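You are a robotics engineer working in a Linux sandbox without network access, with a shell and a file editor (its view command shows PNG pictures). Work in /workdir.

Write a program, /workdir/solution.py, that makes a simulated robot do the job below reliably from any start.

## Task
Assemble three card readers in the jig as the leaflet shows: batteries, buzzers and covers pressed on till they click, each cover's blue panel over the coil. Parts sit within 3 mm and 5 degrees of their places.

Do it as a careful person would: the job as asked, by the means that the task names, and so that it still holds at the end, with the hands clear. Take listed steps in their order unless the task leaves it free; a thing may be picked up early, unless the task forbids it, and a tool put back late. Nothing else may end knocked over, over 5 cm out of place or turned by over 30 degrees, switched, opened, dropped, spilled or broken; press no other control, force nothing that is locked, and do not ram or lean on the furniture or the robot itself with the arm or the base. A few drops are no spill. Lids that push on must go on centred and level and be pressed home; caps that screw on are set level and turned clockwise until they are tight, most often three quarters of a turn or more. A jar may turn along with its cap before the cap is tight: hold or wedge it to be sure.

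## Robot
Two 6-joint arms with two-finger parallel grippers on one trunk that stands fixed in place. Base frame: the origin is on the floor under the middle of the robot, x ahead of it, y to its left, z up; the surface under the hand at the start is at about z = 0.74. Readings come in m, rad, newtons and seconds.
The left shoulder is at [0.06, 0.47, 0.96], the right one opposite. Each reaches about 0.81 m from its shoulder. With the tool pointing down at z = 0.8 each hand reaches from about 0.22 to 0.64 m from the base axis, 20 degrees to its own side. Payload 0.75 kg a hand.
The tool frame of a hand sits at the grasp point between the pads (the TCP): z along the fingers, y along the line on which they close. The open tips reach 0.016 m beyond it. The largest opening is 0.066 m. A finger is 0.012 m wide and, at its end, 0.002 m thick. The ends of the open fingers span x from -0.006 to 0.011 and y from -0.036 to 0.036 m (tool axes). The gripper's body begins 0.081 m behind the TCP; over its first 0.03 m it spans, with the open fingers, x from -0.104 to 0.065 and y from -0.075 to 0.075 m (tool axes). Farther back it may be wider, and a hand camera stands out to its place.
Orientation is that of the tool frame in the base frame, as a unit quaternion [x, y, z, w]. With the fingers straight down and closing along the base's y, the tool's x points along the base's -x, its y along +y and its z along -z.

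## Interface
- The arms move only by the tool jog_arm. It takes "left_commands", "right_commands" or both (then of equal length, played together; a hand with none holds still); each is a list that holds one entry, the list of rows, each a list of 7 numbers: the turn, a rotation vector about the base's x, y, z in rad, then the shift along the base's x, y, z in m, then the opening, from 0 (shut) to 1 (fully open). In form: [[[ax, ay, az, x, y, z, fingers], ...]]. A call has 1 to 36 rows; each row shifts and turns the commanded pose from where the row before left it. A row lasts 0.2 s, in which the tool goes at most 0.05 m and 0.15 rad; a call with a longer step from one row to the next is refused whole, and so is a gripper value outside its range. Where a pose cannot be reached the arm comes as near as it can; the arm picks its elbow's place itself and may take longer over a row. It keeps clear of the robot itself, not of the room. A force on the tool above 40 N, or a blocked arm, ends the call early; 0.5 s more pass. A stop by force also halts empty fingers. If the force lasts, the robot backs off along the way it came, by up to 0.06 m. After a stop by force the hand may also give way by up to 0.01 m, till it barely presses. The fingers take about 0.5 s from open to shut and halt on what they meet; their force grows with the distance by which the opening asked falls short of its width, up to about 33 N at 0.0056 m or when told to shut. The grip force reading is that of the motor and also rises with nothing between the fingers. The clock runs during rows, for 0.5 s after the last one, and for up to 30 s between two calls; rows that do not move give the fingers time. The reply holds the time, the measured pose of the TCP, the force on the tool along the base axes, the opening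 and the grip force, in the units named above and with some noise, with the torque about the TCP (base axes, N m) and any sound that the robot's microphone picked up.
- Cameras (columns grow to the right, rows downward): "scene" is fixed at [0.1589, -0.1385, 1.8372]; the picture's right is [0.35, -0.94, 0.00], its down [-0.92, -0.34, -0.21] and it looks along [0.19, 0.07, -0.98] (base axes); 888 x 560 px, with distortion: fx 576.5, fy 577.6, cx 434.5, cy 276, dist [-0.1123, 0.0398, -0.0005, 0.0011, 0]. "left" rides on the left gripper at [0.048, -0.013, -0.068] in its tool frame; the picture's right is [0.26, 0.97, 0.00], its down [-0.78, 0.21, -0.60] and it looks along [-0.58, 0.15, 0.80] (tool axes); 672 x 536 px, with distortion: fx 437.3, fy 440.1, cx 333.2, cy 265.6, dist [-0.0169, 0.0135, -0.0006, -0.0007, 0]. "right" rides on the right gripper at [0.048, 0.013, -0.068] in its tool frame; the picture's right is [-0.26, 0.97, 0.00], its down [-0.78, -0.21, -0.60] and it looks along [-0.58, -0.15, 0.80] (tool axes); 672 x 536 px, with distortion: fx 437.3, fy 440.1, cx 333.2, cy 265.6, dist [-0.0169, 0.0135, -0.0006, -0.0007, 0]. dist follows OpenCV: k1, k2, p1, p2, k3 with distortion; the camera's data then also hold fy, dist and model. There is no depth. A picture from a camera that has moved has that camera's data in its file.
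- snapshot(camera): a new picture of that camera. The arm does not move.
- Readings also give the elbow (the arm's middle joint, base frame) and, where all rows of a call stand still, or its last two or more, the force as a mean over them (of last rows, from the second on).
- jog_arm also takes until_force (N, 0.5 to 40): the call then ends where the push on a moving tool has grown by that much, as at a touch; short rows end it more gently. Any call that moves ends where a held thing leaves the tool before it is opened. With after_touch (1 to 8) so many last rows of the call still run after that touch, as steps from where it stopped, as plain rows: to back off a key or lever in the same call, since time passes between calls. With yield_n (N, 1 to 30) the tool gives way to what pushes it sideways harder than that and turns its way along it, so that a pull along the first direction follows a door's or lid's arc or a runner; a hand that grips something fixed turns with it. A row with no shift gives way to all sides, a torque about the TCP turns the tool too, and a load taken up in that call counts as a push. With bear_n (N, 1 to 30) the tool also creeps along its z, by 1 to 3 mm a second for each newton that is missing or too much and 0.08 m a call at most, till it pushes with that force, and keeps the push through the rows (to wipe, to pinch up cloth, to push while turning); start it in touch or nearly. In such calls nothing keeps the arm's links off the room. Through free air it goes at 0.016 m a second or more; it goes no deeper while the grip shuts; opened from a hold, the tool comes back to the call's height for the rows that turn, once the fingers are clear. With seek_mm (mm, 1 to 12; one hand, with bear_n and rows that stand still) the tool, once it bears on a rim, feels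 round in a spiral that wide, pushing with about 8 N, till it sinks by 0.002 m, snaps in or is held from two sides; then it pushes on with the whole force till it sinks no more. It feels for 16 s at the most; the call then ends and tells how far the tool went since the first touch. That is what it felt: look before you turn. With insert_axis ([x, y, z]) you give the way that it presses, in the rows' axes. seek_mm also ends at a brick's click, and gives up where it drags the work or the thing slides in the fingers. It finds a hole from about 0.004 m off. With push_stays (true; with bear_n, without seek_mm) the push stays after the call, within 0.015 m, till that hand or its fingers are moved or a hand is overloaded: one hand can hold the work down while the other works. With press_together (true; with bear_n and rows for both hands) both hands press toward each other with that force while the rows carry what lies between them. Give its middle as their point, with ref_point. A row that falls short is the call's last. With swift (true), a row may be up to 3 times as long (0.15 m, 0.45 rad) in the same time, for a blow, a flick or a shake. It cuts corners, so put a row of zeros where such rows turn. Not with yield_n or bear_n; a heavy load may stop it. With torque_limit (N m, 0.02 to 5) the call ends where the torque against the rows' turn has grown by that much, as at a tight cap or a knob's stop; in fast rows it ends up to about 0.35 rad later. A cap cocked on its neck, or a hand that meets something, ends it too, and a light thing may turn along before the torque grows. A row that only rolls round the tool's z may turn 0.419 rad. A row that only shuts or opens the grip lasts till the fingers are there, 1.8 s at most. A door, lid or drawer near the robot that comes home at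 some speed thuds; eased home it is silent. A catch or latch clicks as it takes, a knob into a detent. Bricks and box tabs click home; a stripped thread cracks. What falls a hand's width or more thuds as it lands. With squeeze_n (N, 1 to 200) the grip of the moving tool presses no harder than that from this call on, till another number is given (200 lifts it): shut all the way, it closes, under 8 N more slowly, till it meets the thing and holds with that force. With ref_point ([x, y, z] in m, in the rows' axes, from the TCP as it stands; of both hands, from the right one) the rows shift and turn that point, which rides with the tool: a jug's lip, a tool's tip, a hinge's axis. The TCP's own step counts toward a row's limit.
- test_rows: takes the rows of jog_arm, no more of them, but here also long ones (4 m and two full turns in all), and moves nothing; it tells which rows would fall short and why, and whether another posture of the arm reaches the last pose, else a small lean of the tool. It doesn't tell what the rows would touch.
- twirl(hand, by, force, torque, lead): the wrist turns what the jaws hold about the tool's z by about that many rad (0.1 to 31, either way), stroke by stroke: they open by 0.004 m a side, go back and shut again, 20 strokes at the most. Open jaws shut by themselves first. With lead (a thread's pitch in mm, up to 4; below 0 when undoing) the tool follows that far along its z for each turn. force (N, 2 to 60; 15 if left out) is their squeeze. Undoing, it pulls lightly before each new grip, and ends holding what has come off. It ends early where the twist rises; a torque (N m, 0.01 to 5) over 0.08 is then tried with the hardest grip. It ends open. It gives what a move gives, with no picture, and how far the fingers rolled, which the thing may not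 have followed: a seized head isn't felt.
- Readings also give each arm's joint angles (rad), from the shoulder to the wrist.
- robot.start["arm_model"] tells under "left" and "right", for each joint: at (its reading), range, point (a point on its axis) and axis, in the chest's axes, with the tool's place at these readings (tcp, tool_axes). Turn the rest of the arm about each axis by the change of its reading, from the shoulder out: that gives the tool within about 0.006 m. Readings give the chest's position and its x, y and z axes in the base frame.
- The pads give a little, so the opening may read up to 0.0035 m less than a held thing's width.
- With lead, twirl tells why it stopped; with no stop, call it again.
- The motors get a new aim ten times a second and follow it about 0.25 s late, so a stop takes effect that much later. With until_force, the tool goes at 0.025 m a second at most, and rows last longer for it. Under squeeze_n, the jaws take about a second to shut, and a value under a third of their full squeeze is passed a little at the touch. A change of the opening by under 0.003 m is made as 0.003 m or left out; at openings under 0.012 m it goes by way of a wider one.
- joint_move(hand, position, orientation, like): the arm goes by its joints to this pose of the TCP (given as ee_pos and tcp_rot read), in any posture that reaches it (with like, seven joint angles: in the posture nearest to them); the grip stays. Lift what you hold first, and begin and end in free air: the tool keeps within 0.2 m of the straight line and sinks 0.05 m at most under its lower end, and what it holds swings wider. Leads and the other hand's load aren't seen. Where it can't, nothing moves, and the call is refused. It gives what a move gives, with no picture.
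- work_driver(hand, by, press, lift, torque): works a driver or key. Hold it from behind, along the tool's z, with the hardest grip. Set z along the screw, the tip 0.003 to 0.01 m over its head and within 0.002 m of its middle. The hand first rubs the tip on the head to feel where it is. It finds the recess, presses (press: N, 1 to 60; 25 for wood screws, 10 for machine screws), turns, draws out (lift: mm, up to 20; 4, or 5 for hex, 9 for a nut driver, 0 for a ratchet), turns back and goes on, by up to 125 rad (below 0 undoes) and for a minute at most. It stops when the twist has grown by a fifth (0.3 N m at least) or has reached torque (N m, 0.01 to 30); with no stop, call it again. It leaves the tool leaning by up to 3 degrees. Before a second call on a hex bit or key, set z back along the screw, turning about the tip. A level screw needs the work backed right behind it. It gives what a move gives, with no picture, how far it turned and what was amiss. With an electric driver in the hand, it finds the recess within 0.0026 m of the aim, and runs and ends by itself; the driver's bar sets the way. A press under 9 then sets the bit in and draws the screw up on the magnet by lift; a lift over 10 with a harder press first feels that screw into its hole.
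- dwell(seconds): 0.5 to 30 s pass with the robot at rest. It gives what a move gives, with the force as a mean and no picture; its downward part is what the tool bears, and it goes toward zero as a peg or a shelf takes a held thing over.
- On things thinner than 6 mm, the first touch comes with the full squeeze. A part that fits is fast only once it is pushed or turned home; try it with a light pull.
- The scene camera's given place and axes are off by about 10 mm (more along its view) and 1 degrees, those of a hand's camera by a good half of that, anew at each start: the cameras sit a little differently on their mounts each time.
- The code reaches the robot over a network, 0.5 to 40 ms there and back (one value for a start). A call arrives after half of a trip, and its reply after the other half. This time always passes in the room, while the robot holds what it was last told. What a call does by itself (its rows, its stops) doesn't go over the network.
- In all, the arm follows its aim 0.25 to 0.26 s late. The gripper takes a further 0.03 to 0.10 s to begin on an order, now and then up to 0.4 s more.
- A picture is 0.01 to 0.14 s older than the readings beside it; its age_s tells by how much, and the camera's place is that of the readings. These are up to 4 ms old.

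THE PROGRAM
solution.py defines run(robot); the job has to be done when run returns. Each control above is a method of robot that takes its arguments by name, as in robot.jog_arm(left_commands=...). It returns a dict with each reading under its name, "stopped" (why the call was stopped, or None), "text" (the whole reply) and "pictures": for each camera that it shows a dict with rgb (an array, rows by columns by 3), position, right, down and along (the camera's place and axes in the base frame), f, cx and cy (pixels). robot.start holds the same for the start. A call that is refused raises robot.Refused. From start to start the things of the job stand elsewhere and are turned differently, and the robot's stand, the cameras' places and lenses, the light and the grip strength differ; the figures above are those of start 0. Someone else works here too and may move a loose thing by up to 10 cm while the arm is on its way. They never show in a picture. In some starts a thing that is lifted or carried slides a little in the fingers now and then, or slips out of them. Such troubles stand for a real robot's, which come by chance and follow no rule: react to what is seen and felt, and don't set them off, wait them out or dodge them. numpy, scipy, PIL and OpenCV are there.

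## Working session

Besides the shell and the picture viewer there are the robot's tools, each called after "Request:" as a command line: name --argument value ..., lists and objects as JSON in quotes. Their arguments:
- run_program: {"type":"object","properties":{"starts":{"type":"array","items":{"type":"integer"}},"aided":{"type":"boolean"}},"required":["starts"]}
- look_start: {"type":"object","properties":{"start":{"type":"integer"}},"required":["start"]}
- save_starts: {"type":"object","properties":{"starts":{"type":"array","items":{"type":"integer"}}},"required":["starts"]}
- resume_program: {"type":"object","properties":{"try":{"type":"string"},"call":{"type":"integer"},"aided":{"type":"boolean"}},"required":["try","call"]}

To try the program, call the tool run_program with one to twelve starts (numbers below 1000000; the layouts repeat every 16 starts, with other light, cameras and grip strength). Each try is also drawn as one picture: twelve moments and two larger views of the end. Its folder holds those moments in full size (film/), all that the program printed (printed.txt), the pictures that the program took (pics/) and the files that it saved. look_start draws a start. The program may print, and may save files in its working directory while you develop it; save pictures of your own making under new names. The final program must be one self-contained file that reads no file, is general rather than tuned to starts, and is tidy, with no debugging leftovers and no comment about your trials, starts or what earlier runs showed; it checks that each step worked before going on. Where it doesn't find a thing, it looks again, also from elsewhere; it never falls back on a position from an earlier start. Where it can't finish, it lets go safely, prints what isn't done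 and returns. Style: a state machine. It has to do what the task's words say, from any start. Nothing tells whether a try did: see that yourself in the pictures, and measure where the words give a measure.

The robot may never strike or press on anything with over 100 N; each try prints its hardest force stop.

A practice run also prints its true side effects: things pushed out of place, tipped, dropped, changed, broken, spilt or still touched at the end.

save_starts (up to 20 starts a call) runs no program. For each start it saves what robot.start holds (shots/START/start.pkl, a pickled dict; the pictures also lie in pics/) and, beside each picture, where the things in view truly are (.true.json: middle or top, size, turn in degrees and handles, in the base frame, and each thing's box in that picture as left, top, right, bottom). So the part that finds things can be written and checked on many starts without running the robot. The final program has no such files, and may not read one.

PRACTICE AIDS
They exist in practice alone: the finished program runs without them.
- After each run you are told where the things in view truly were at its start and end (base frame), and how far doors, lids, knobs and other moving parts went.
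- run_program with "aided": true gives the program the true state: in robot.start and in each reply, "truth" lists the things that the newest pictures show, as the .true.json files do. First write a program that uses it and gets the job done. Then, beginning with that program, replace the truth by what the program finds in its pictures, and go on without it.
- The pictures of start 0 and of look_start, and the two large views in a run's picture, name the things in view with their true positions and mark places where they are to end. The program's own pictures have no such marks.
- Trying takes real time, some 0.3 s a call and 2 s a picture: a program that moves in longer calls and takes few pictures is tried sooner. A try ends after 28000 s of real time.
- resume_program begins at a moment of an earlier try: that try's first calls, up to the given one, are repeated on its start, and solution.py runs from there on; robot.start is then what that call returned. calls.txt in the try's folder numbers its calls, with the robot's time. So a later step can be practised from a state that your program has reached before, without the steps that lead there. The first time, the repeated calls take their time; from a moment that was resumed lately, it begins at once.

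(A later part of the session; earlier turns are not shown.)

```bash
cd /workdir; cat src/j_plan.py
```

```text
# ---------------------------------------------------------------- planning

HOVER = 35 * MM
JIG_TO_WALL = 0.238
STAGING_COST, RESCUE_COST, DRAGGING_COST = 6.0, 20.0, 25.0
ROOMY, TIGHT = 1.5 * MM, 0.5 * MM

# Where a part is gripped, in mm: (yaw of the hand, width) pairs, places along it, lowest tip, rolls in degrees.
GRIPS = {
    'chassis': (((90, 54), (270, 54)), (0, -20, 20), 1.4, (0, -5, 5)),
    'board': (((90, 42), (270, 42)), (-3, -7, 2), 0.3, (0,)),
    'battery': (((90, 18), (0, 32)), (0,), 7.0, (0, -10, 10)),
    'buzzer': (((0, 16),), (0,), 7.0, (0,)),
    'cover': (((90, 54), (270, 54)), (0, -20, 20), 6.0, (0, -6, 6, -12, 12)),
}
AWKWARD_GRIPS = {
    'chassis': (((90, 54), (270, 54)), (0, -15, 15, -30, 30, -42, 42), 3.0, (0, -10, 10)),
    'board': (((90, 42), (270, 42), (0, 56), (180, 56)), (-3, -12, -21, 5), 1.2, (0, -10, 10, -20, 20)),
    'battery': (((90, 18), (0, 32)), (0, -4, 4), 7.0, (0, -10, 10)),
    'buzzer': (((0, 16),), (0,), 7.0, (0, -10, 10)),
    'cover': (((90, 54), (270, 54)), (0, -15, 15, -30, 30, -42, 42), 11.0, (0, -10, 10)),
}
PRESS_POINTS = {'chassis': (0, 10, 11.9), 'board': (0, -4, 4.4), 'battery': (0, 0, 14), 'buzzer': (0, 0, 14),
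                'cover': (0, 0, 21)}


def rim_points(outline, z, spacing):
    """Points round a polygon at a height, all in mm, as metres."""
    runs = [np.linspace(a, b, int(norm(b - a) / spacing) + 2)[:-1] for a, b in zip(outline, np.roll(outline, -1, 0))]
    points = np.vstack(runs)
    return np.c_[points, np.full(len(points), z)] * MM


def finger_points(opening):
    half = np.vstack([rim_points(finger_section(opening / MM, back), 16 - back, 3 + back / 4)
                      for back in (0, 2, 4, 7, 10, 14, 19, 25, 32, 40, 50, 62)])
    return np.vstack([half, half * [1, -1, 1]])


BODY_POINTS = np.vstack([rim_points(rect(-30, 65, -75, 75), -81, 10), rim_points(rect(-102, -30, -25, 25), -95, 10),
                         rim_points(rect(-111, 65, -25, 25), -117, 12), rim_points(rect(-45, 65, -75, 75), -125, 15),
                         rim_points(circle(0, 0, 55, 12), -200, 40)])
HAND_CORNERS = np.vstack([rim_points(rect(-2, 9, -35, 35), 16, 99), BODY_POINTS])
HAND_CORNERS = HAND_CORNERS[ConvexHull(HAND_CORNERS).vertices]


def hull_points(shape):
    outline = rect(shape.low[0], shape.high[0], shape.low[1], shape.high[1]) / MM
    return np.vstack([rim_points(outline, z / MM, 8) for z in (shape.low[2], shape.high[2])])


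def view_cost(tools):
    """Leaning hands and grazing views are both worse."""
    lean = np.arccos(np.clip(-tools[..., 2, 2], -1, 1))
    slant = np.arccos(np.clip(0.47 * tools[..., 2, 0] - 0.88 * tools[..., 2, 2], -1, 1))
    return (lean / (35 * DEG)) ** 2 + (np.maximum(slant - 45 * DEG, 0) / (18 * DEG)) ** 2


class Grasp:
    """The tool's pose in a part's frame as the fingers close, and once the part has settled between them."""

    def __init__(self, yaw, pitch, roll, width, along, lowest):
        def placed(rotation):
            pose = frame(rotation=rotation)
            tips = carry(pose, finger_points(width))[:, 2].min()
            place = along * np.abs([np.cos(yaw), np.sin(yaw)])
            return frame(np.r_[place - carry(pose, TIP - 2 * MM * UP)[:2], lowest - tips], rotation)

        self.pose, self.held, self.width = placed(hand_down(yaw, pitch, roll)), placed(hand_down(yaw, pitch)), width
        self.oddness = (roll / (5 * DEG)) ** 2 + (along / 0.016) ** 2 + 0.3 * (width < 0.02)
        self.cost = view_cost(self.held) + self.oddness


def grasps_of(sides, places, lowest, rolls):
    return [Grasp(yaw * DEG, pitch * DEG, roll * DEG, width * MM, along * MM, lowest * MM)
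            for yaw, width in sides for pitch in range(-40, 51, 5) for roll in rolls for along in places]


def tilts_of(kind):
    """Level and slightly tilted poses in which a part can be let go in its seat, each with its cost."""
    tilts = [(0.0, np.eye(4))]
    for turn in np.array([[2, 0, 0], [4, 0, 0], [0, 3, 0], [0, 6, 0]]) * DEG:
        lift = np.abs(turn) @ SHAPES[kind].high[[1, 0, 2]]
        if lift < 2.3 * MM:
            tilts += [(1.5 + 0.8 * (lift / MM) ** 2, frame(lift * UP, spin(way * turn))) for way in (1, -1)]
    return sorted(tilts, key=lambda tilt: tilt[0])


def rests_of(kind, axis):
    """Poses in which a part can be let go on the bench, turned about one of its axes, each with its cost."""
    angles = (0, 12, -12, 24, -24, 90, -90, 102, -102, 114, -114, 180) if kind in SMALL else (0,)
    return [(12 * round(abs(angle) / 90) + (wrap(angle, 90) / 17) ** 2, SHAPES[kind].resting(spin(angle * DEG * axis)))
            for angle in angles]


def lookouts_of(arm):
    """Poses high over the near half of the bench."""
    poses = [frame([x, y * arm.side, z], hand_down(yaw * DEG, pitch * DEG))
             for x in (0.22, 0.29, 0.36, 0.43) for y in np.arange(0.06, 0.6, 0.1)
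             for z, pitch in ((1.0, -24), (0.95, -12), (0.95, 0), (0.95, 12)) for yaw in (-60, 0, 60)]
    return [pose for pose in poses if arm.reaches(pose, -0.1) and carry(pose, BODY_POINTS)[:, 0].max() < 0.55]


class Move:
    """Takes a part to a seat or, with none, to a spot on the bench; with no grasp, by dragging it.

    `rest` is the part's pose on the spot, `lie` its pose in the seat as it is let go."""

    def __init__(self, cost, arm, part, grasp=None, turn=None, seat=None, spot=None, rest=np.eye(4)):
        self.cost, self.arm, self.part, self.grasp, self.turn = cost, arm, part, grasp, turn
        self.seat, self.spot, self.rest, self.lie = seat, spot, rest, None

    @property
    def tool(self):
        return self.part.pose @ self.turn @ self.grasp.pose


class Planner:
    def __init__(self, world):
        self.world = world
        self.grasps = {kind: grasps_of(*grips) for kind, grips in GRIPS.items()}
        self.turns = {kind: np.array([frame(rotation=rot_z(2 * np.pi * k / count)) for k in range(count)])
                      for kind, count in SYMMETRY.items()}
        self.tilts = {kind: tilts_of(kind) for kind in GRIPS}
        self.fingers, self.setbacks = {}, []
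        self.lookouts = [(arm, pose) for arm in world.arms for pose in lookouts_of(arm)]

    def room(self, points):
        """How far each point is from the robot's platform, the bases of its arms and the wall behind the bench."""
        x, y, z = np.moveaxis(points, -1, 0)
        platform = np.maximum(x - 0.18, z - 0.835)
        bases = np.maximum(np.hypot(x - 0.06, np.abs(y) - 0.47) - 0.13, z - 1)
        wall = JIG_TO_WALL - carry(inv(levelled(self.world.jig.pose)), points)[..., 1] if self.world.jig else 0.65 - x
        return np.minimum(np.minimum(platform, bases), wall)

    def gap(self, points, skip=()):
        """The least distance of some points from the known things, up to 2 cm."""
        gap, low, high = 0.02, points.min(0), points.max(0)
        for thing in self.world.things:
            if thing not in skip and not isinstance(thing.parent, Arm):
                pose = thing.pose
                middle = carry(pose, thing.shape.middle)
                margin = 0.006 + min(thing.doubt, 0.03) if thing.kind == 'leaflet' else 0
                if norm(middle - np.clip(middle, low, high)) < thing.shape.radius + 0.02 + margin:
                    gap = min(gap, thing.shape.distance(carry(inv(pose), points), 0.02 + margin) - margin)
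        return gap

    def finger_gap(self, tool, opening, skip=()):
        key = round(opening / MM)
        if key not in self.fingers:
            self.fingers[key] = finger_points(key * MM)
        return self.gap(carry(tool, self.fingers[key]), skip)

    def body_gap(self, tool, skip=()):
        points = carry(tool, BODY_POINTS)
        return min(self.gap(points, skip), points[:, 2].min() - TABLE_Z)

    def opening(self, tool, width, skip, margin=ROOMY):
        """The widest useful opening at which the hand fits round a part on the bench, or None."""
        if self.body_gap(tool, skip) < 6 * MM or self.room(carry(tool, HAND_CORNERS)).min() < 8 * MM:
            return None
        for spare in (12, 8, 5):
            opening = min(width + spare * MM, WIDEST)
            gap = self.finger_gap(tool, opening, skip)
            if gap > ROOMY:
                break
        return opening if gap > margin else None

    def grip_opening(self, tool, width, part, margin=ROOMY):
        """The same for a hand that is to come straight down round a part, which may lie askew."""
        tips = carry(tool, TIP + np.outer([-1, 1], [0, width / 2 + 6 * MM, 0]))
        fits = tips[:, 2].min() > TABLE_Z - 2 * MM and abs(tool[2, 1]) < np.sin(25 * DEG)
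        return self.opening(tool, width, [part], margin) if fits else None

    def fits_seat(self, tool, width, skip, margin=0.4 * MM):
        return self.body_gap(tool, skip) > 3.6 * MM + margin and all(
            self.finger_gap(tool, width + spare, skip) > margin for spare in (0, 4 * MM))

    def release_opening(self, arm, width):
        """How far the fingers can open from the part that they hold."""
        openings = [min(width + spare * MM, WIDEST) for spare in (12, 8, 6)]
        return next((opening for opening in openings if self.finger_gap(arm.pose, opening) > MM), width + 4 * MM)

    def strain(self, arm, tools):
        """How near the arm is to its limits, or to where it had trouble, at these poses; infinite where it cannot work."""
        joints, above = arm.solve(tools), tools.copy()
        above[..., 2, 3] += HOVER
        room = self.room(HAND_CORNERS @ tools[..., :3, :3].swapaxes(-1, -2) + tools[..., None, :3, 3]).min(-1)
        excess = [3 * (joints[..., 1] - 1.1), 0.9 - joints[..., 2], joints[..., 2] - 2.35, 0.6 - joints[..., 4],
                  joints[..., 4] - 1.9, np.abs(joints[..., 5]) - 2.6, 20 * (0.035 - room)]
        strain = ((np.maximum(excess, 0) / 0.25) ** 2).sum(0)
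        for pose in [pose for hand, pose in self.setbacks if hand is arm]:
            turned = 3 - (tools[..., :3, :3] * pose[:3, :3]).sum((-1, -2))
            strain = strain + 1.5 * np.exp(-(norm(tools[..., :2, 3] - pose[:2, 3]) / 0.04) ** 2 - turned / 0.07)
        return np.where(arm.reaches(tools) & arm.reaches(above) & (room > 0.012), strain, np.inf)

    def options(self, arm, kind, pose, held, fits):
        """For each grasp the cost and the best of the part's like turns, with the part at this pose."""
        grasps, turns = self.grasps[kind], self.turns[kind]
        tools = pose @ turns[:, None] @ np.array([grasp.held if held else grasp.pose for grasp in grasps])
        strains = self.strain(arm, tools)
        costs, best = np.full(len(grasps), np.inf), np.zeros(len(grasps), int)
        for g in np.flatnonzero(np.isfinite(strains).any(0)):
            for t in np.argsort(strains[:, g]):
                if np.isfinite(strains[t, g]) and fits(tools[t, g], grasps[g].width):
                    costs[g], best[g] = strains[t, g], t
                    break
        return costs, best

    def spots(self, part):
        """Poses for a part on the bench as [place, yaw], how cramped each is, and where each small part is in the way."""
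        world = self.world
        free = world.bare.astype(np.uint8)
        movable = [thing for thing in world.things if thing.loose and thing.kind in ('battery', 'buzzer')] + [part]
        for thing in sorted(world.things, key=lambda thing: thing not in movable):
            covered = fill_shape(np.zeros_like(free), thing.shape, thing.pose,
                                 lambda points: (points[:, :2] - AREA_LOW) / MAP_CELL)
            if thing not in movable:
                free[covered > 0] = 0
            elif thing.pose[2, 3] < TABLE_Z + 2 * MM:
                free[cv2.dilate(covered, np.ones((5, 5), np.uint8)) > 0] = 1
        room = cv2.distanceTransform(np.pad(free, 1), cv2.DIST_L2, 5)[1:-1, 1:-1] * MAP_CELL
        half = part.shape.high[:2]
        places = world.cells[::2, ::2][room[::2, ::2] > half[0] + 0.01]
        poses = np.array([frame([0, 0, TABLE_Z], rot_z(yaw)) for yaw in np.arange(24) * 15 * DEG])
        poses = np.repeat(poses[None], len(places), 0)
        poses[..., :2, 3] = places[:, None]
        outline = rim_points(rect(*np.outer(half / MM, [-1, 1]).ravel()), 0, 12)
        points = poses[..., None, :2, 3] + outline[:, :2] @ poses[..., :2, :2].swapaxes(-1, -2)
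        cells = np.clip(np.round((points - AREA_LOW) / MAP_CELL).astype(int), 0, np.array(room.shape[::-1]) - 1)
        room, blocked = room[cells[..., 1], cells[..., 0]].min(-1), {}
        for thing in movable:
            if thing is not part:
                local = ((thing.middle[:2] - poses[..., :2, 3])[..., None, :] @ poses[..., :2, :2])[..., 0, :]
                gap = norm(np.maximum(np.abs(local) - half, 0)) - norm(thing.shape.high[:2])
                blocked[thing] = gap < 0.008
                room = np.where(blocked[thing], room, np.minimum(room, gap + 0.006))
        return poses, np.where(room > 0.011, (np.maximum(0.028 - room, 0) / 0.012) ** 2, np.inf), blocked

    def via_spots(self, kind, poses, usable, ends):
        """The cheapest grasp between each spot and one end of a journey: its cost, arm and number."""
        grasps, count = self.grasps[kind], SYMMETRY[kind]
        best = np.full(usable.shape + (3,), np.inf)
        for a, (arm, costs) in enumerate(zip(self.world.arms, ends)):
            near = usable & (norm(poses[..., :3, 3] - arm.kinematics.shoulder) < 0.8)
            leans = {}
            for g in np.argsort(costs)[:np.isfinite(costs).sum()]:
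                leans.setdefault(tuple(np.round(grasps[g].held[:3, :3].ravel(), 3)), g)
            for g in leans.values():
                cost = np.full(usable.shape, np.inf)
                cost[near] = costs[g] + self.strain(arm, poses[near] @ grasps[g].held)
                cost = np.tile(cost.reshape(len(cost), count, -1).min(1), count)
                better = cost < best[..., 0]
                best[better] = np.c_[cost[better], np.tile([a, g], (better.sum(), 1))]
        return best

    def picks(self, part):
        return [self.options(arm, part.kind, part.pose, False, lambda *hand: self.grip_opening(*hand, part))
                for arm in self.world.arms]

    def drops(self, seat, parts):
        """For each arm and each grasp the cost of putting a part into a seat."""
        own = np.array([grasp.cost for grasp in self.grasps[seat.kind]])
        costs = np.full((len(self.world.arms), len(own)), np.inf)
        for cost, tilt in self.tilts[seat.kind]:
            if costs.min() > 2 * cost:
                costs = np.minimum(costs, [cost + own + self.options(
                    arm, seat.kind, seat.pose @ tilt, True, lambda *hand: self.fits_seat(*hand, parts))[0]
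                    for arm in self.world.arms])
        return costs

    def next_move(self, parts, seats):
        """The cheapest way to bring one of these parts to one of these seats, or nearer to it."""
        kind, arms = parts[0].kind, self.world.arms
        grasps, turns = self.grasps[kind], self.turns[kind]
        picks = {part: self.picks(part) for part in parts}
        drops = {seat: self.drops(seat, parts) for seat in seats}
        moves = []
        for part in parts:
            for seat in seats:
                for arm, (costs, best), drop in zip(arms, picks[part], drops[seat]):
                    g = np.argmin(costs + drop)
                    moves.append(Move(costs[g] + drop[g] + 2 * part.failures, arm, part, grasps[g], turns[best[g]], seat))
        if min(move.cost for move in moves) > STAGING_COST:
            for part in parts:
                moves += self.to_bench(part, picks[part], np.min(list(drops.values()), 0))
        if min(move.cost for move in moves) == np.inf:
            for part in parts:
                moves += self.to_bench(part, picks[part], liking=self.liking_for_the_middle)
        if min(move.cost for move in moves) > DRAGGING_COST:
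            for part in parts:
                if np.min([costs for costs, _ in picks[part]]) > STAGING_COST or not part.level:
                    moves += self.rescues(part) + (self.drags(part) if part.level else [])
        move = min(moves, key=lambda move: move.cost)
        return move if np.isfinite(move.cost) else None

    def liking_for_the_middle(self, part, places):
        distances = norm(places - [0.33, 0])
        return np.where(distances < norm(part.middle[:2] - [0.33, 0]) - 0.05, 10 * distances, np.inf)

    def to_bench(self, part, picks, drops=None, liking=None):
        """A move to a spot from which one of `drops` follows, or to one that is liked; a list of one move or none.

        If a small part lies on the best spot, the move is the one that puts that part aside."""
        kind, arms, grasps = part.kind, self.world.arms, self.grasps[part.kind]
        poses, total, blocked = self.spots(part)
        total += sum(blocked.values()) * (1e3 if liking else STAGING_COST) + STAGING_COST + 2 * part.failures
        if liking:
            total += liking(part, poses[..., :2, 3])
        if not (total < 1e3).any():
            return []
        own = np.array([grasp.cost for grasp in grasps])
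        legs = [self.via_spots(kind, poses, total < 1e3, [costs + 0.6 * own for costs, _ in picks])]
        if drops is not None:
            legs.append(self.via_spots(kind, poses, np.isfinite(legs[0][..., 0]), drops))
        total += sum(leg[..., 0] for leg in legs)
        for index in zip(*np.unravel_index(np.argsort(total, axis=None)[:600], total.shape)):
            if total[index] > 1e3:
                break
            spot, blockers = poses[index], [thing for thing, mask in blocked.items() if mask[index]]
            hands = [leg[index][1:].astype(int) for leg in legs]
            if any(self.best_tool(arms[a], kind, spot, grasps[g].held,
                                  lambda tool: self.opening(tool, grasps[g].width, [part] + blockers)) is None
                   for a, g in hands):
                continue
            if not blockers:
                a, g = hands[0]
                return [Move(total[index], arms[a], part, grasps[g], self.turns[kind][picks[a][1][g]], spot=spot)]
            moves = self.to_bench(blockers[0], self.picks(blockers[0]), liking=lambda thing, places: np.where(
                norm(places - spot[:2, 3]) > 0.13, 8 * norm(places - thing.middle[:2]), np.inf))
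            for move in moves:
                move.cost = total[index]
            return moves
        return []

    def awkward_picks(self, arm, part, grasps):
        """The best way to grip a part that lies anyhow for each slant of the hand on it: cost, grasp and turn."""
        tumbles = [[part.shape.turned(spin(quarter * np.pi / 2 * grasp.held[:3, 1])) for grasp in grasps]
                   for quarter in range(4 if part.kind in SMALL else 1)]
        turns = self.turns[part.kind][:, None, None] @ np.array(tumbles)
        tools = part.pose @ turns @ np.array([grasp.pose for grasp in grasps])
        costs = self.strain(arm, tools) + view_cost(tools) + [0.3 * grasp.oddness for grasp in grasps]
        costs += (np.maximum(np.abs(tools[..., 2, 1]) - np.sin(13 * DEG), 0) / 0.08) ** 2
        picks = {}
        for t, q, g in zip(*np.unravel_index(np.argsort(costs, axis=None)[:(costs < 30).sum()], costs.shape)):
            slant, grasp = (q, *np.round(grasps[g].held[:3, :3].ravel(), 3)), grasps[g]
            if slant not in picks and self.grip_opening(tools[t, q, g], grasp.width, part, TIGHT):
                tight = self.grip_opening(tools[t, q, g], grasp.width, part) is None
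                picks[slant] = costs[t, q, g] + 3 * tight, grasp, turns[t, q, g]
        return picks.values()

    def rescues(self, part):
        """A move that lays an awkward part on open bench, upright or nearer to it; a list of one move or none."""
        poses, cramped, blocked = self.spots(part)
        cramped += 1e3 * sum(blocked.values()) + 5 * norm(poses[..., :2, 3] - [0.35, 0]) + 2 * part.failures
        some = RANDOM.permutation(np.flatnonzero(cramped < 1e3))[:1500]
        poses, cramped, grasps = poses.reshape(-1, 4, 4)[some], cramped.ravel()[some], grasps_of(*AWKWARD_GRIPS[part.kind])
        ways = [(cost + more + view_cost(rest @ turn @ grasp.held), arm, grasp, turn, rest)
                for arm in self.world.arms for cost, grasp, turn in self.awkward_picks(arm, part, grasps)
                for more, rest in rests_of(part.kind, (turn @ grasp.held)[:3, 1])]
        moves, least = [], 60.0
        for cost, arm, grasp, turn, rest in sorted(ways, key=lambda way: way[0]):
            if cost < least:
                tools = poses @ rest @ turn @ grasp.held
                costs = cost + cramped + self.strain(arm, tools) + (1 + poses[:, 0, :3] @ rest[:3, 2])
                for k in np.argsort(costs)[:min((costs < least).sum(), 20)]:
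                    if self.opening(tools[k], grasp.width, [part]):
                        moves, least = [Move(RESCUE_COST + costs[k], arm, part, grasp, turn, None, poses[k], rest)], costs[k]
                        break
        return moves

    def drags(self, part):
        """A move that drags a part over the bench to where it is easier to grip; a list of one move or none."""
        poses, total, blocked = self.spots(part)
        shifts = (poses[..., :3, 3] - part.pose[:3, 3]) * [1, 1, 0]
        usable = (poses[..., :3, 0] @ part.pose[:3, 0] > np.cos(8 * DEG)) & (np.abs(norm(shifts) - 0.065) < 0.035)
        own = np.array([grasp.cost for grasp in self.grasps[part.kind]])
        total += self.via_spots(part.kind, poses, usable, [own, own])[..., 0] + 20 * norm(shifts)
        total[~usable | (sum(blocked.values()) > 0)] = np.inf
        hull, tools = carry(part.pose, hull_points(part.shape)), [self.press_tool(arm, part)[0] for arm in self.world.arms]
        for index in zip(*np.unravel_index(np.argsort(total, axis=None)[:np.isfinite(total).sum()], total.shape)):
            way = np.linspace(0, shifts[index], 5)[1:]
            if self.gap(np.vstack(hull + way[:, None]), [part]) < min(5 * MM, self.gap(hull, [part])):
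                continue
            for arm, tool in zip(self.world.arms, tools):
                if tool is not None and all(np.isfinite(self.strain(arm, shifted(tool, shift)))
                                            and self.body_gap(shifted(tool, shift)) > 6 * MM for shift in way):
                    return [Move(DRAGGING_COST + total[index], arm, part, spot=poses[index])]
        return []

    def best_tool(self, arm, kind, pose, hold, fits):
        """The tool's best pose, among a part's like turns, for the part at a pose with the tool at `hold` in it."""
        tools = pose @ self.turns[kind] @ hold
        strains = self.strain(arm, tools) + 0.02 * norm(arm.solve(tools) - arm.joints) + 20 * tools[:, 2, 1] ** 2
        return next((tools[k] for k in np.argsort(strains) if np.isfinite(strains[k]) and fits(tools[k])), None)

    def seat_tool(self, arm, seat, hold, width, skip=()):
        """The tool's pose that brings a part to its seat, a little tilted if need be."""
        best, least = None, np.inf
        for cost, tilt in self.tilts[seat.kind]:
            tool = None if cost > least else self.best_tool(arm, seat.kind, seat.pose @ tilt, hold,
                                                            lambda tool: self.fits_seat(tool, width, skip, -0.4 * MM))
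            if tool is not None and cost + self.strain(arm, tool) < least:
                best, least = tool, cost + self.strain(arm, tool)
        return best

    def spot_for(self, arm, width, rest):
        """A spot on the bench where an arm can put down what it holds."""
        part = arm.held
        poses, costs, blocked = self.spots(part)
        tools = poses @ rest @ inv(part.value)
        costs += self.strain(arm, tools) + 5 * norm(poses[..., :2, 3] - part.middle[:2]) + 1e3 * sum(blocked.values())
        for index in zip(*np.unravel_index(np.argsort(costs, axis=None)[:600], costs.shape)):
            if costs[index] < 1e3 and self.opening(tools[index], width, [part]):
                return poses[index]
        return None

    def press_tool(self, arm, part):
        """The tool's pose with the shut fingertips on a part, leaning along the arm, and the point that touches."""
        top = carry(part.pose, np.array(PRESS_POINTS[part.kind]) * MM)
        way, tips = top - arm.kinematics.shoulder, rim_points(rect(-1.5, 8.5, -1.6, 1.6), 16, 1)
        options = []
        for pitch in np.arange(0, 61, 5) * DEG:
            for twist in np.arange(-150, 151, 30) * DEG:
                rotation = hand_down(np.arctan2(way[1], way[0]), pitch) @ rot_z(twist)
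                heights = tips @ rotation[2]
                point = tips[heights < heights.min() + 0.3 * MM].mean(0)
                tool = frame(top - rotation @ point, rotation)
                cost = 2 * self.strain(arm, tool) + (pitch / (25 * DEG)) ** 2 + 0.3 * abs(twist - arm.joints[5])
                options.append((cost, tool, point))
        for cost, tool, point in sorted(options, key=lambda option: option[0]):
            if np.isfinite(cost) and self.body_gap(tool) > 8 * MM and self.finger_gap(tool, 0, [part]) > 2 * MM:
                return tool, point
        return None, None

    def arm_for(self, part):
        """The arm that reaches the top of a part with the least strain, or None."""
        tools = {arm: self.press_tool(arm, part)[0] for arm in self.world.arms}
        arms = [arm for arm, tool in tools.items() if tool is not None]
        return min(arms, key=lambda arm: self.strain(arm, tools[arm]), default=None)

    def lookout(self):
        """An arm and a pose, not used before, from which much shows of what is least known of the bench."""
        world, windows = self.world, {}
        rays = np.dstack([*np.meshgrid(np.arange(-20, 21) / 25, np.arange(-16, 17) / 25), np.ones((33, 41))])
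        for arm in world.arms:
            owners = first_hits([(fingers_shape(WIDEST), inv(arm.camera.value))], rays.reshape(-1, 3))[3]
            window = (owners.reshape(33, 41) < 0) & (np.abs(rays) < [0.75, 0.59, 2]).all(-1)
            windows[arm] = cv2.erode(window.astype(np.uint8), np.ones((3, 3), np.uint8))
        weights = (world.unseen * world.within(*world.bench()))[::4, ::4]
        points = np.dstack([world.cells[::4, ::4], np.full(weights.shape, TABLE_Z)])

        def gain(arm, pose):
            camera = pose @ arm.camera.value
            seen = carry(inv(camera), points)
            cells = np.clip(np.round(25 * seen[..., :2] / np.maximum(seen[..., 2:], 0.01)) + [20, 16], 0, [40, 32])
            shown = windows[arm][cells[..., 1].astype(int), cells[..., 0].astype(int)]
            return (weights * shown * world.clarity(camera[:3, 3], 4)).sum() * (0.6 if arm.parked else 1)

        return self.lookouts.pop(int(np.argmax([gain(*lookout) for lookout in self.lookouts])))

    def route(self, arm, goal):
        """Joint angles through which an arm reaches a pose, well clear of everything."""
        load = carry(arm.held.value, hull_points(arm.held.shape)) if arm.held else np.zeros((0, 3))
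        hand = np.vstack([BODY_POINTS, finger_points(max(arm.width, arm.grip * WIDEST))[::3], load])

        def clearance(joints):
            points = carry(arm.tool(joints), hand)
            return min(self.gap(points), points[:, 2].min() - TABLE_Z - 0.02, self.room(points).min() - 0.005)

        def drawn_in(pose, height, back):
            inward = unit(np.r_[arm.kinematics.shoulder[:2] - pose[:2, 3], 0])
            return shifted(pose, back * inward + max(height - pose[2, 3], 0) * UP)

        start, end = arm.pose, arm.solve(goal)
        needed, routes = min(0.016, clearance(arm.joints), clearance(end)) - 0.002, []
        for rise, back in ((None, 0), (0, 0), (0.025, 0), (0.05, 0.02), (0.07, 0.08), (0.1, 0.16)):
            height = min(max(start[2, 3], goal[2, 3]), 0.85) + (rise or 0)
            vias = [] if rise is None else [drawn_in(pose, height, back) for pose in (start, goal)]
            knots = [arm.joints] + [np.clip(arm.solve(via), JOINT_LOW, JOINT_HIGH) for via in vias] + [end]
            path = np.vstack([np.linspace(a, b, int(np.abs(b - a).max() / 0.06) + 3) for a, b in zip(knots, knots[1:])])
            routes.append((min(map(clearance, path)), knots[1:]))
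            if routes[-1][0] >= needed:
                break
        return max(routes, key=lambda route: route[0])[1]
```

```bash
cd /workdir; cat src/a_geo.py src/b_shape.py src/c_parts.py
```

```text
import cv2
import numpy as np
from scipy.spatial import ConvexHull
from scipy.spatial.transform import Rotation

MM = 0.001
DEG = np.pi / 180
TABLE_Z = 0.74
UP = np.array([0.0, 0.0, 1.0])


# ---------------------------------------------------------------- geometry

def spin(vector):
    return cv2.Rodrigues(np.array(vector, float))[0]


def rot_x(angle):
    return spin([angle, 0, 0])


def rot_y(angle):
    return spin([0, angle, 0])


def rot_z(angle):
    return spin([0, 0, angle])


def turn_of(matrix):
    return Rotation.from_matrix(matrix[:3, :3]).as_rotvec()


def frame(position=(0, 0, 0), rotation=None):
    pose = np.eye(4)
    pose[:3, 3] = position
    if rotation is not None:
        pose[:3, :3] = rotation
    return pose


def adjoint(pose):
    """Takes a small step (shift, turn) from the pose's own frame to its parent's."""
    rotation = pose[:3, :3]
    return np.block([[rotation, np.cross(pose[:3, 3], rotation.T).T], [np.zeros((3, 3)), rotation]])


def inv(pose):
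    return frame(-pose[:3, :3].T @ pose[:3, 3], pose[:3, :3].T)


def carry(pose, points):
    return np.asarray(points) @ pose[:3, :3].T + pose[:3, 3]


def step(six):
    return frame(six[:3], spin(six[3:]))


def six_of(pose):
    return np.r_[pose[:3, 3], turn_of(pose)]


def pose_error(pose, goal):
    """The shift and the turn, in the parent's axes, that take a pose to a goal."""
    return np.r_[goal[:3, 3] - pose[:3, 3], turn_of(goal[:3, :3] @ pose[:3, :3].T)]


def shifted(pose, shift):
    return frame(pose[:3, 3] + shift, pose[:3, :3])


def levelled(pose):
    return frame(pose[:3, 3], rot_z(yaw_of(pose)))


def spread_of(shift, turn):
    """Six standard deviations from millimetres and degrees, each given as one number or three."""
    return np.r_[np.broadcast_to(shift, 3) * MM, np.broadcast_to(turn, 3) * DEG]


def yaw_of(pose):
    return np.arctan2(pose[1, 0] - pose[0, 1], pose[0, 0] + pose[1, 1])


def tilt_of(pose):
    return np.arccos(np.clip(pose[2, 2], -1, 1))


def wrap(angle, period=2 * np.pi):
    return (angle + period / 2) % period - period / 2


def norm(vector):
    return np.linalg.norm(vector, axis=-1)


def unit(vector):
    return vector / np.maximum(norm(vector), 1e-12)[..., None]


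# ------------------------------------------------------------------ shapes

PAINTS = {
    'table': (170, 142, 118), 'grey': (152, 152, 158), 'gold': (175, 140, 60), 'white': (225, 222, 220),
    'navy': (62, 80, 135), 'blue': (72, 115, 180), 'sky': (115, 175, 222), 'yellow': (215, 190, 45),
    'green': (155, 170, 110), 'pale': (185, 192, 165), 'black': (48, 46, 48), 'finger': (48, 46, 46),
    'mat': (48, 45, 58), 'shade': (120, 120, 126),
}
PAINT_INDEX = {name: i for i, name in enumerate(PAINTS)}
PAINT_RGB = np.array(list(PAINTS.values()), float)


def rect(x0, x1, y0, y1):
    return np.array([[x0, y0], [x1, y0], [x1, y1], [x0, y1]], float)


def rounded(x0, x1, y0, y1, radius, steps=4):
    centres = rect(x0 + radius, x1 - radius, y0 + radius, y1 - radius)
    angles = np.pi * (1 + np.arange(4)[:, None] / 2 + np.linspace(0, 0.5, steps + 1))
    return (centres[:, None] + radius * np.stack([np.cos(angles), np.sin(angles)], -1)).reshape(-1, 2)


def circle(x, y, radius, steps=24):
    angles = np.arange(steps) * 2 * np.pi / steps
    return np.c_[x + radius * np.cos(angles), y + radius * np.sin(angles)]


class Shape:
    """A union of convex prisms, given in mm, with the edges that a camera can see."""

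    def __init__(self):
        self.planes, self.paints, self.edges, self.sides, self.corners = [], [], [], [], []

    def prism(self, paint, outline, z0, z1, top=None, edges=True, flat=False):
        count = len(outline)
        low = np.c_[outline, np.full(count, z0)] * MM
        high = np.c_[outline if top is None else top, np.full(count, z1)] * MM
        low_next, high_next = np.roll(low, -1, 0), np.roll(high, -1, 0)
        walls = unit(np.cross(low_next - low + high_next - high, high - low))
        self.planes.append(np.vstack([np.c_[walls, (walls * low).sum(1)], [*UP, z1 * MM], [*-UP, -z0 * MM]]))
        self.paints.append(PAINT_INDEX[paint])
        self.corners.append(np.vstack([low, high]))
        if edges:
            ups = np.tile(UP, (count, 1))
            self.edges.append(np.stack([high, high_next], 1))
            self.sides.append(np.stack([walls, ups], 1))
            if not flat:
                self.edges += [np.stack([low, low_next], 1), np.stack([low, high], 1)]
                self.sides += [np.stack([walls, -ups], 1), np.stack([walls, np.roll(walls, 1, 0)], 1)]
        return self

    def box(self, paint, x0, x1, y0, y1, z0, z1):
        return self.prism(paint, rect(*sorted((x0, x1)), *sorted((y0, y1))), z0, z1)

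    def wall(self, paint, x0, x1, y0, y1, z0, z1, slope, cuts):
        """A box whose top `slope` mm are drawn in by `cuts` on its four sides."""
        outer = np.array([x0, x1, y0, y1], float)
        inner = outer + np.array(cuts) * np.sign([x1 - x0, x0 - x1, y1 - y0, y0 - y1])
        outlines = [rect(*sorted(o[:2]), *sorted(o[2:])) for o in (outer, inner)]
        return self.prism(paint, outlines[0], z0, z1 - slope).prism(paint, outlines[0], z1 - slope, z1, outlines[1])

    def mark(self, paint, outline, z):
        return self.prism(paint, outline, z - 0.02, z + 0.03, flat=True)

    def done(self):
        self.starts = np.cumsum([0] + [len(p) for p in self.planes[:-1]])
        self.solid_of = np.repeat(np.arange(len(self.planes)), [len(p) for p in self.planes])
        self.planes = np.vstack(self.planes).astype(np.float32)
        self.paints = np.array(self.paints)
        self.edges, self.sides = np.vstack(self.edges), np.vstack(self.sides)
        corners = np.vstack(self.corners)
        self.low, self.high = corners.min(0), corners.max(0)
        self.middle, self.radius = (self.low + self.high) / 2, norm(self.high - self.low) / 2
        return self

    def turned(self, rotation):
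        """The pose of the shape turned about its middle."""
        return frame(self.middle - rotation @ self.middle, rotation)

    def resting(self, rotation):
        """The same, with its lowest point at the height of zero."""
        return shifted(self.turned(rotation), -self.heights(self.turned(rotation)).min() * UP)

    def heights(self, pose):
        return carry(pose, np.vstack(self.corners))[:, 2]

    def distance(self, points, enough=0.02):
        """The least distance of some points from the shape, below zero inside it; never too great."""
        outside = norm(points - np.clip(points, self.low, self.high))
        near = points[outside < enough]
        if len(near) == 0:
            return outside.min()
        heights = self.planes[:, :3] @ near.T - self.planes[:, 3:]
        return min(np.maximum.reduceat(heights, self.starts).min(), enough)

    def cast(self, origin, rays):
        """Depth, paint and normal of the first hit of each ray; the depth is infinite at a miss."""
        depth, paint, normal = np.full(len(rays), np.inf), np.zeros(len(rays), int), np.zeros((len(rays), 3))
        with np.errstate(divide='ignore', invalid='ignore'):
            a, b = (self.low - origin) / rays, (self.high - origin) / rays
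            near = np.flatnonzero(np.minimum(a, b).max(1) <= np.maximum(a, b).min(1))
            if len(near) == 0:
                return depth, paint, normal
            rate = self.planes[:, :3] @ rays[near].T.astype(np.float32)
            reach = (self.planes[:, 3] - self.planes[:, :3] @ origin).astype(np.float32)[:, None] / rate
        entering = np.where(rate < 0, reach, np.float32(-9))
        leaving = np.where(rate >= 0, reach, np.float32(9))
        ends = np.r_[self.starts[1:], len(self.planes)]
        enter = np.array([entering[a:b].max(0) for a, b in zip(self.starts, ends)])
        leave = np.array([leaving[a:b].min(0) for a, b in zip(self.starts, ends)])
        enter[~((enter <= leave) & (leave > 0))] = np.inf
        solid = enter.argmin(0)
        entering[self.solid_of[:, None] != solid] = -99
        depth[near] = np.maximum(enter.min(0), 0)
        paint[near] = self.paints[solid]
        normal[near] = self.planes[entering.argmax(0), :3]
        return depth, paint, normal

    def outline(self, eye, spacing):
        """Edge numbers and fractions along them of points on the creases and silhouettes seen from `eye`."""
        facing = np.einsum('esk,ek->es', self.sides, eye - self.edges.mean(1)) > 0
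        crease = (self.sides[:, 0] * self.sides[:, 1]).sum(1) < np.cos(25 * DEG)
        shown = np.flatnonzero((facing[:, 0] != facing[:, 1]) | (facing.all(1) & crease))
        lengths = norm(self.edges[shown, 1] - self.edges[shown, 0])
        counts = np.diff(np.floor(np.r_[0, np.cumsum(lengths)] / spacing)).astype(int)
        edge = np.repeat(shown, counts)
        rank = np.arange(len(edge)) - np.repeat(np.cumsum(counts) - counts, counts)
        return edge, (rank + 0.5) / np.repeat(counts, counts)

    def along(self, edge, fraction):
        start, span = self.edges[edge, 0], self.edges[edge, 1] - self.edges[edge, 0]
        return start + fraction[:, None] * span, unit(span)


# Part frames: x to the right, y toward the coil end, z up from the underside; mm.

SMALL = ('battery', 'buzzer')
NEST_PITCH = 90
PAD_TOP = 17


def jig_shape():
    shape = Shape().wall('blue', -135, 135, -75, 75, 0, 12, 1, (1, 1, 1, 1))
    for x in (-NEST_PITCH, 0, NEST_PITCH):
        shape.box('white', x - 20, x + 20, -46, 46, 12, PAD_TOP)
        shape.wall('yellow', x - 5, x + 5, -61.9, -49.9, 12, 23, 2.5, (1.5,) * 4)
        for a in (-1, 1):
            for b in (-1, 1):
                shape.wall('white', x + a * 27.6, x + a * 32.6, b * 40, b * 61.6, 12, 23, 2.8, (1.7,) * 4)
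                shape.wall('white', x + a * 14, x + a * 32.6, b * 56.6, b * 61.6, 12, 23, 2.8, (1.7,) * 4)
    return shape.done()


def chassis_shape():
    shape, rim = Shape(), rounded(-27, 27, -56, 56, 4)
    shape.prism('grey', np.vstack([[[-27, -49], [27, -49]], rim[10:]]), 0.3, 8.9)
    shape.prism('grey', np.vstack([rim[:5], [[-6.1, -56], [-6.1, -49], [-27, -49]]]), 0.3, 8.9)
    shape.prism('grey', np.vstack([rim[5:10], [[27, -49], [6.1, -49], [6.1, -56]]]), 0.3, 8.9)
    shape.box('grey', -15.85, 15.85, -1.85, 45.9, 8.9, 11.9)
    tall, low = (8.9, 18, 1.7, (0.95,) * 4), (8.9, 13.9, 1.5, (0.72,) * 4)
    shape.wall('grey', -24.4, 24.4, 50.65, 53.4, *tall).wall('grey', -24.4, -21.65, 38, 53.4, *tall)
    shape.wall('grey', 11.65, 24.4, 34.65, 53.4, *tall)
    for k in (-1, 1):
        shape.wall('grey', k * 21.65, k * 24.4, -9.4, 2.85, *tall).wall('grey', k * 10.1, k * 24.4, -9.4, -6.65, *tall)
        shape.wall('grey', -12.5 + k * 9.6, -12.5 + k * 11.7, -48.8, -11.4, *low)
        shape.wall('grey', -24.2, -0.8, -30.1 + k * 16.6, -30.1 + k * 18.7, *low)
        shape.wall('grey', k * 12.15, k * 24.4, -53.4, -50.4, 8.9, 14.4, 1.5, (0.9,) * 4)
        shape.mark('gold', rect(-15.5, -9.5, -32.1 + k * 11, -28.1 + k * 11), 8.9)
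    shape.prism('grey', circle(12.5, -32.05, 10.85), 8.9, 14.1).mark('shade', circle(12.5, -32.05, 8.4), 14.1)
    return shape.done()


def board_shape():
    def oval(a, b):
        ring = circle(0, 0, 1)
        return np.sign(ring) * np.abs(ring) ** 0.78 * [a, b] + [-4.75, 14.35]

    shape = Shape()
    for paint, z0, z1 in (('black', 0, 2.6), ('green', 2.6, 4.4)):
        shape.box(paint, -21, 21, -28, 12, z0, z1).box(paint, -21, 11.05, 12, 28, z0, z1)
    shape.prism('black', oval(13.35, 10.25), 4.4, 10.3).mark('pale', oval(10.15, 7.1), 10.3)
    shape.box('black', -12.2, -3.45, -18.4, -9.5, 4.4, 6.2).box('black', 9.5, 16.45, -0.5, 4.5, 4.4, 5.7)
    return shape.box('black', 7.2, 12.9, -20.9, -16.9, 4.4, 5.8).done()


def battery_shape():
    body = rect(-9, 9, -16, 16)
    return Shape().prism('sky', rect(-7.8, 7.8, -14.8, 14.8), 0, 1.45, body).prism('sky', body, 1.45, 14).done()


def buzzer_shape():
    shape = Shape().prism('black', circle(0, 0, 7, 32), 0, 1.5, circle(0, 0, 8, 32))
    return shape.prism('black', circle(0, 0, 8, 32), 1.5, 14).mark('gold', circle(0, 0, 1.7, 12), 14).done()


def cover_shape():
    shape = Shape().prism('white', rounded(-27, 27, -56, 56, 4), 0.2, 21)
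    shape.mark('navy', rounded(-21.9, 21.9, 11.35, 51.2, 3.9), 21)
    for y in (-26, -30, -34, -38):
        shape.mark('black', rect(6.05, 19.05, y - 0.6, y + 0.6), 21)
    return shape.done()


def leaflet_shape():
    return Shape().prism('white', rect(-210, 210, -60, -55), 0.5, 295, rect(-210, 210, 19, 24)).done()


def finger_section(opening, back):
    """The outline of one finger, `back` mm behind its tip, in the tool's frame."""
    return rect(-1.53 - 0.36 * back, 8.5 + 0.2 * back, opening / 2 + 0.1 * back, opening / 2 + 1.67 + 0.43 * back)


def fingers_shape(opening):
    shape = Shape()
    for side in (1, -1):
        tip, middle, root = ((finger_section(opening / MM, back) * [1, side])[::side] for back in (0, 46, 66))
        shape.prism('finger', middle, -30, 16, tip).prism('finger', root, -50, -30, middle, edges=False)
    return shape.done()


SHAPES = {'jig': jig_shape(), 'leaflet': leaflet_shape(), 'chassis': chassis_shape(), 'board': board_shape(),
          'battery': battery_shape(), 'buzzer': buzzer_shape(), 'cover': cover_shape()}
TUMBLED_SHAPES = {**SHAPES, 'battery': Shape().box('sky', -9, 9, -16, 16, 0.2, 14.6).done()}
```

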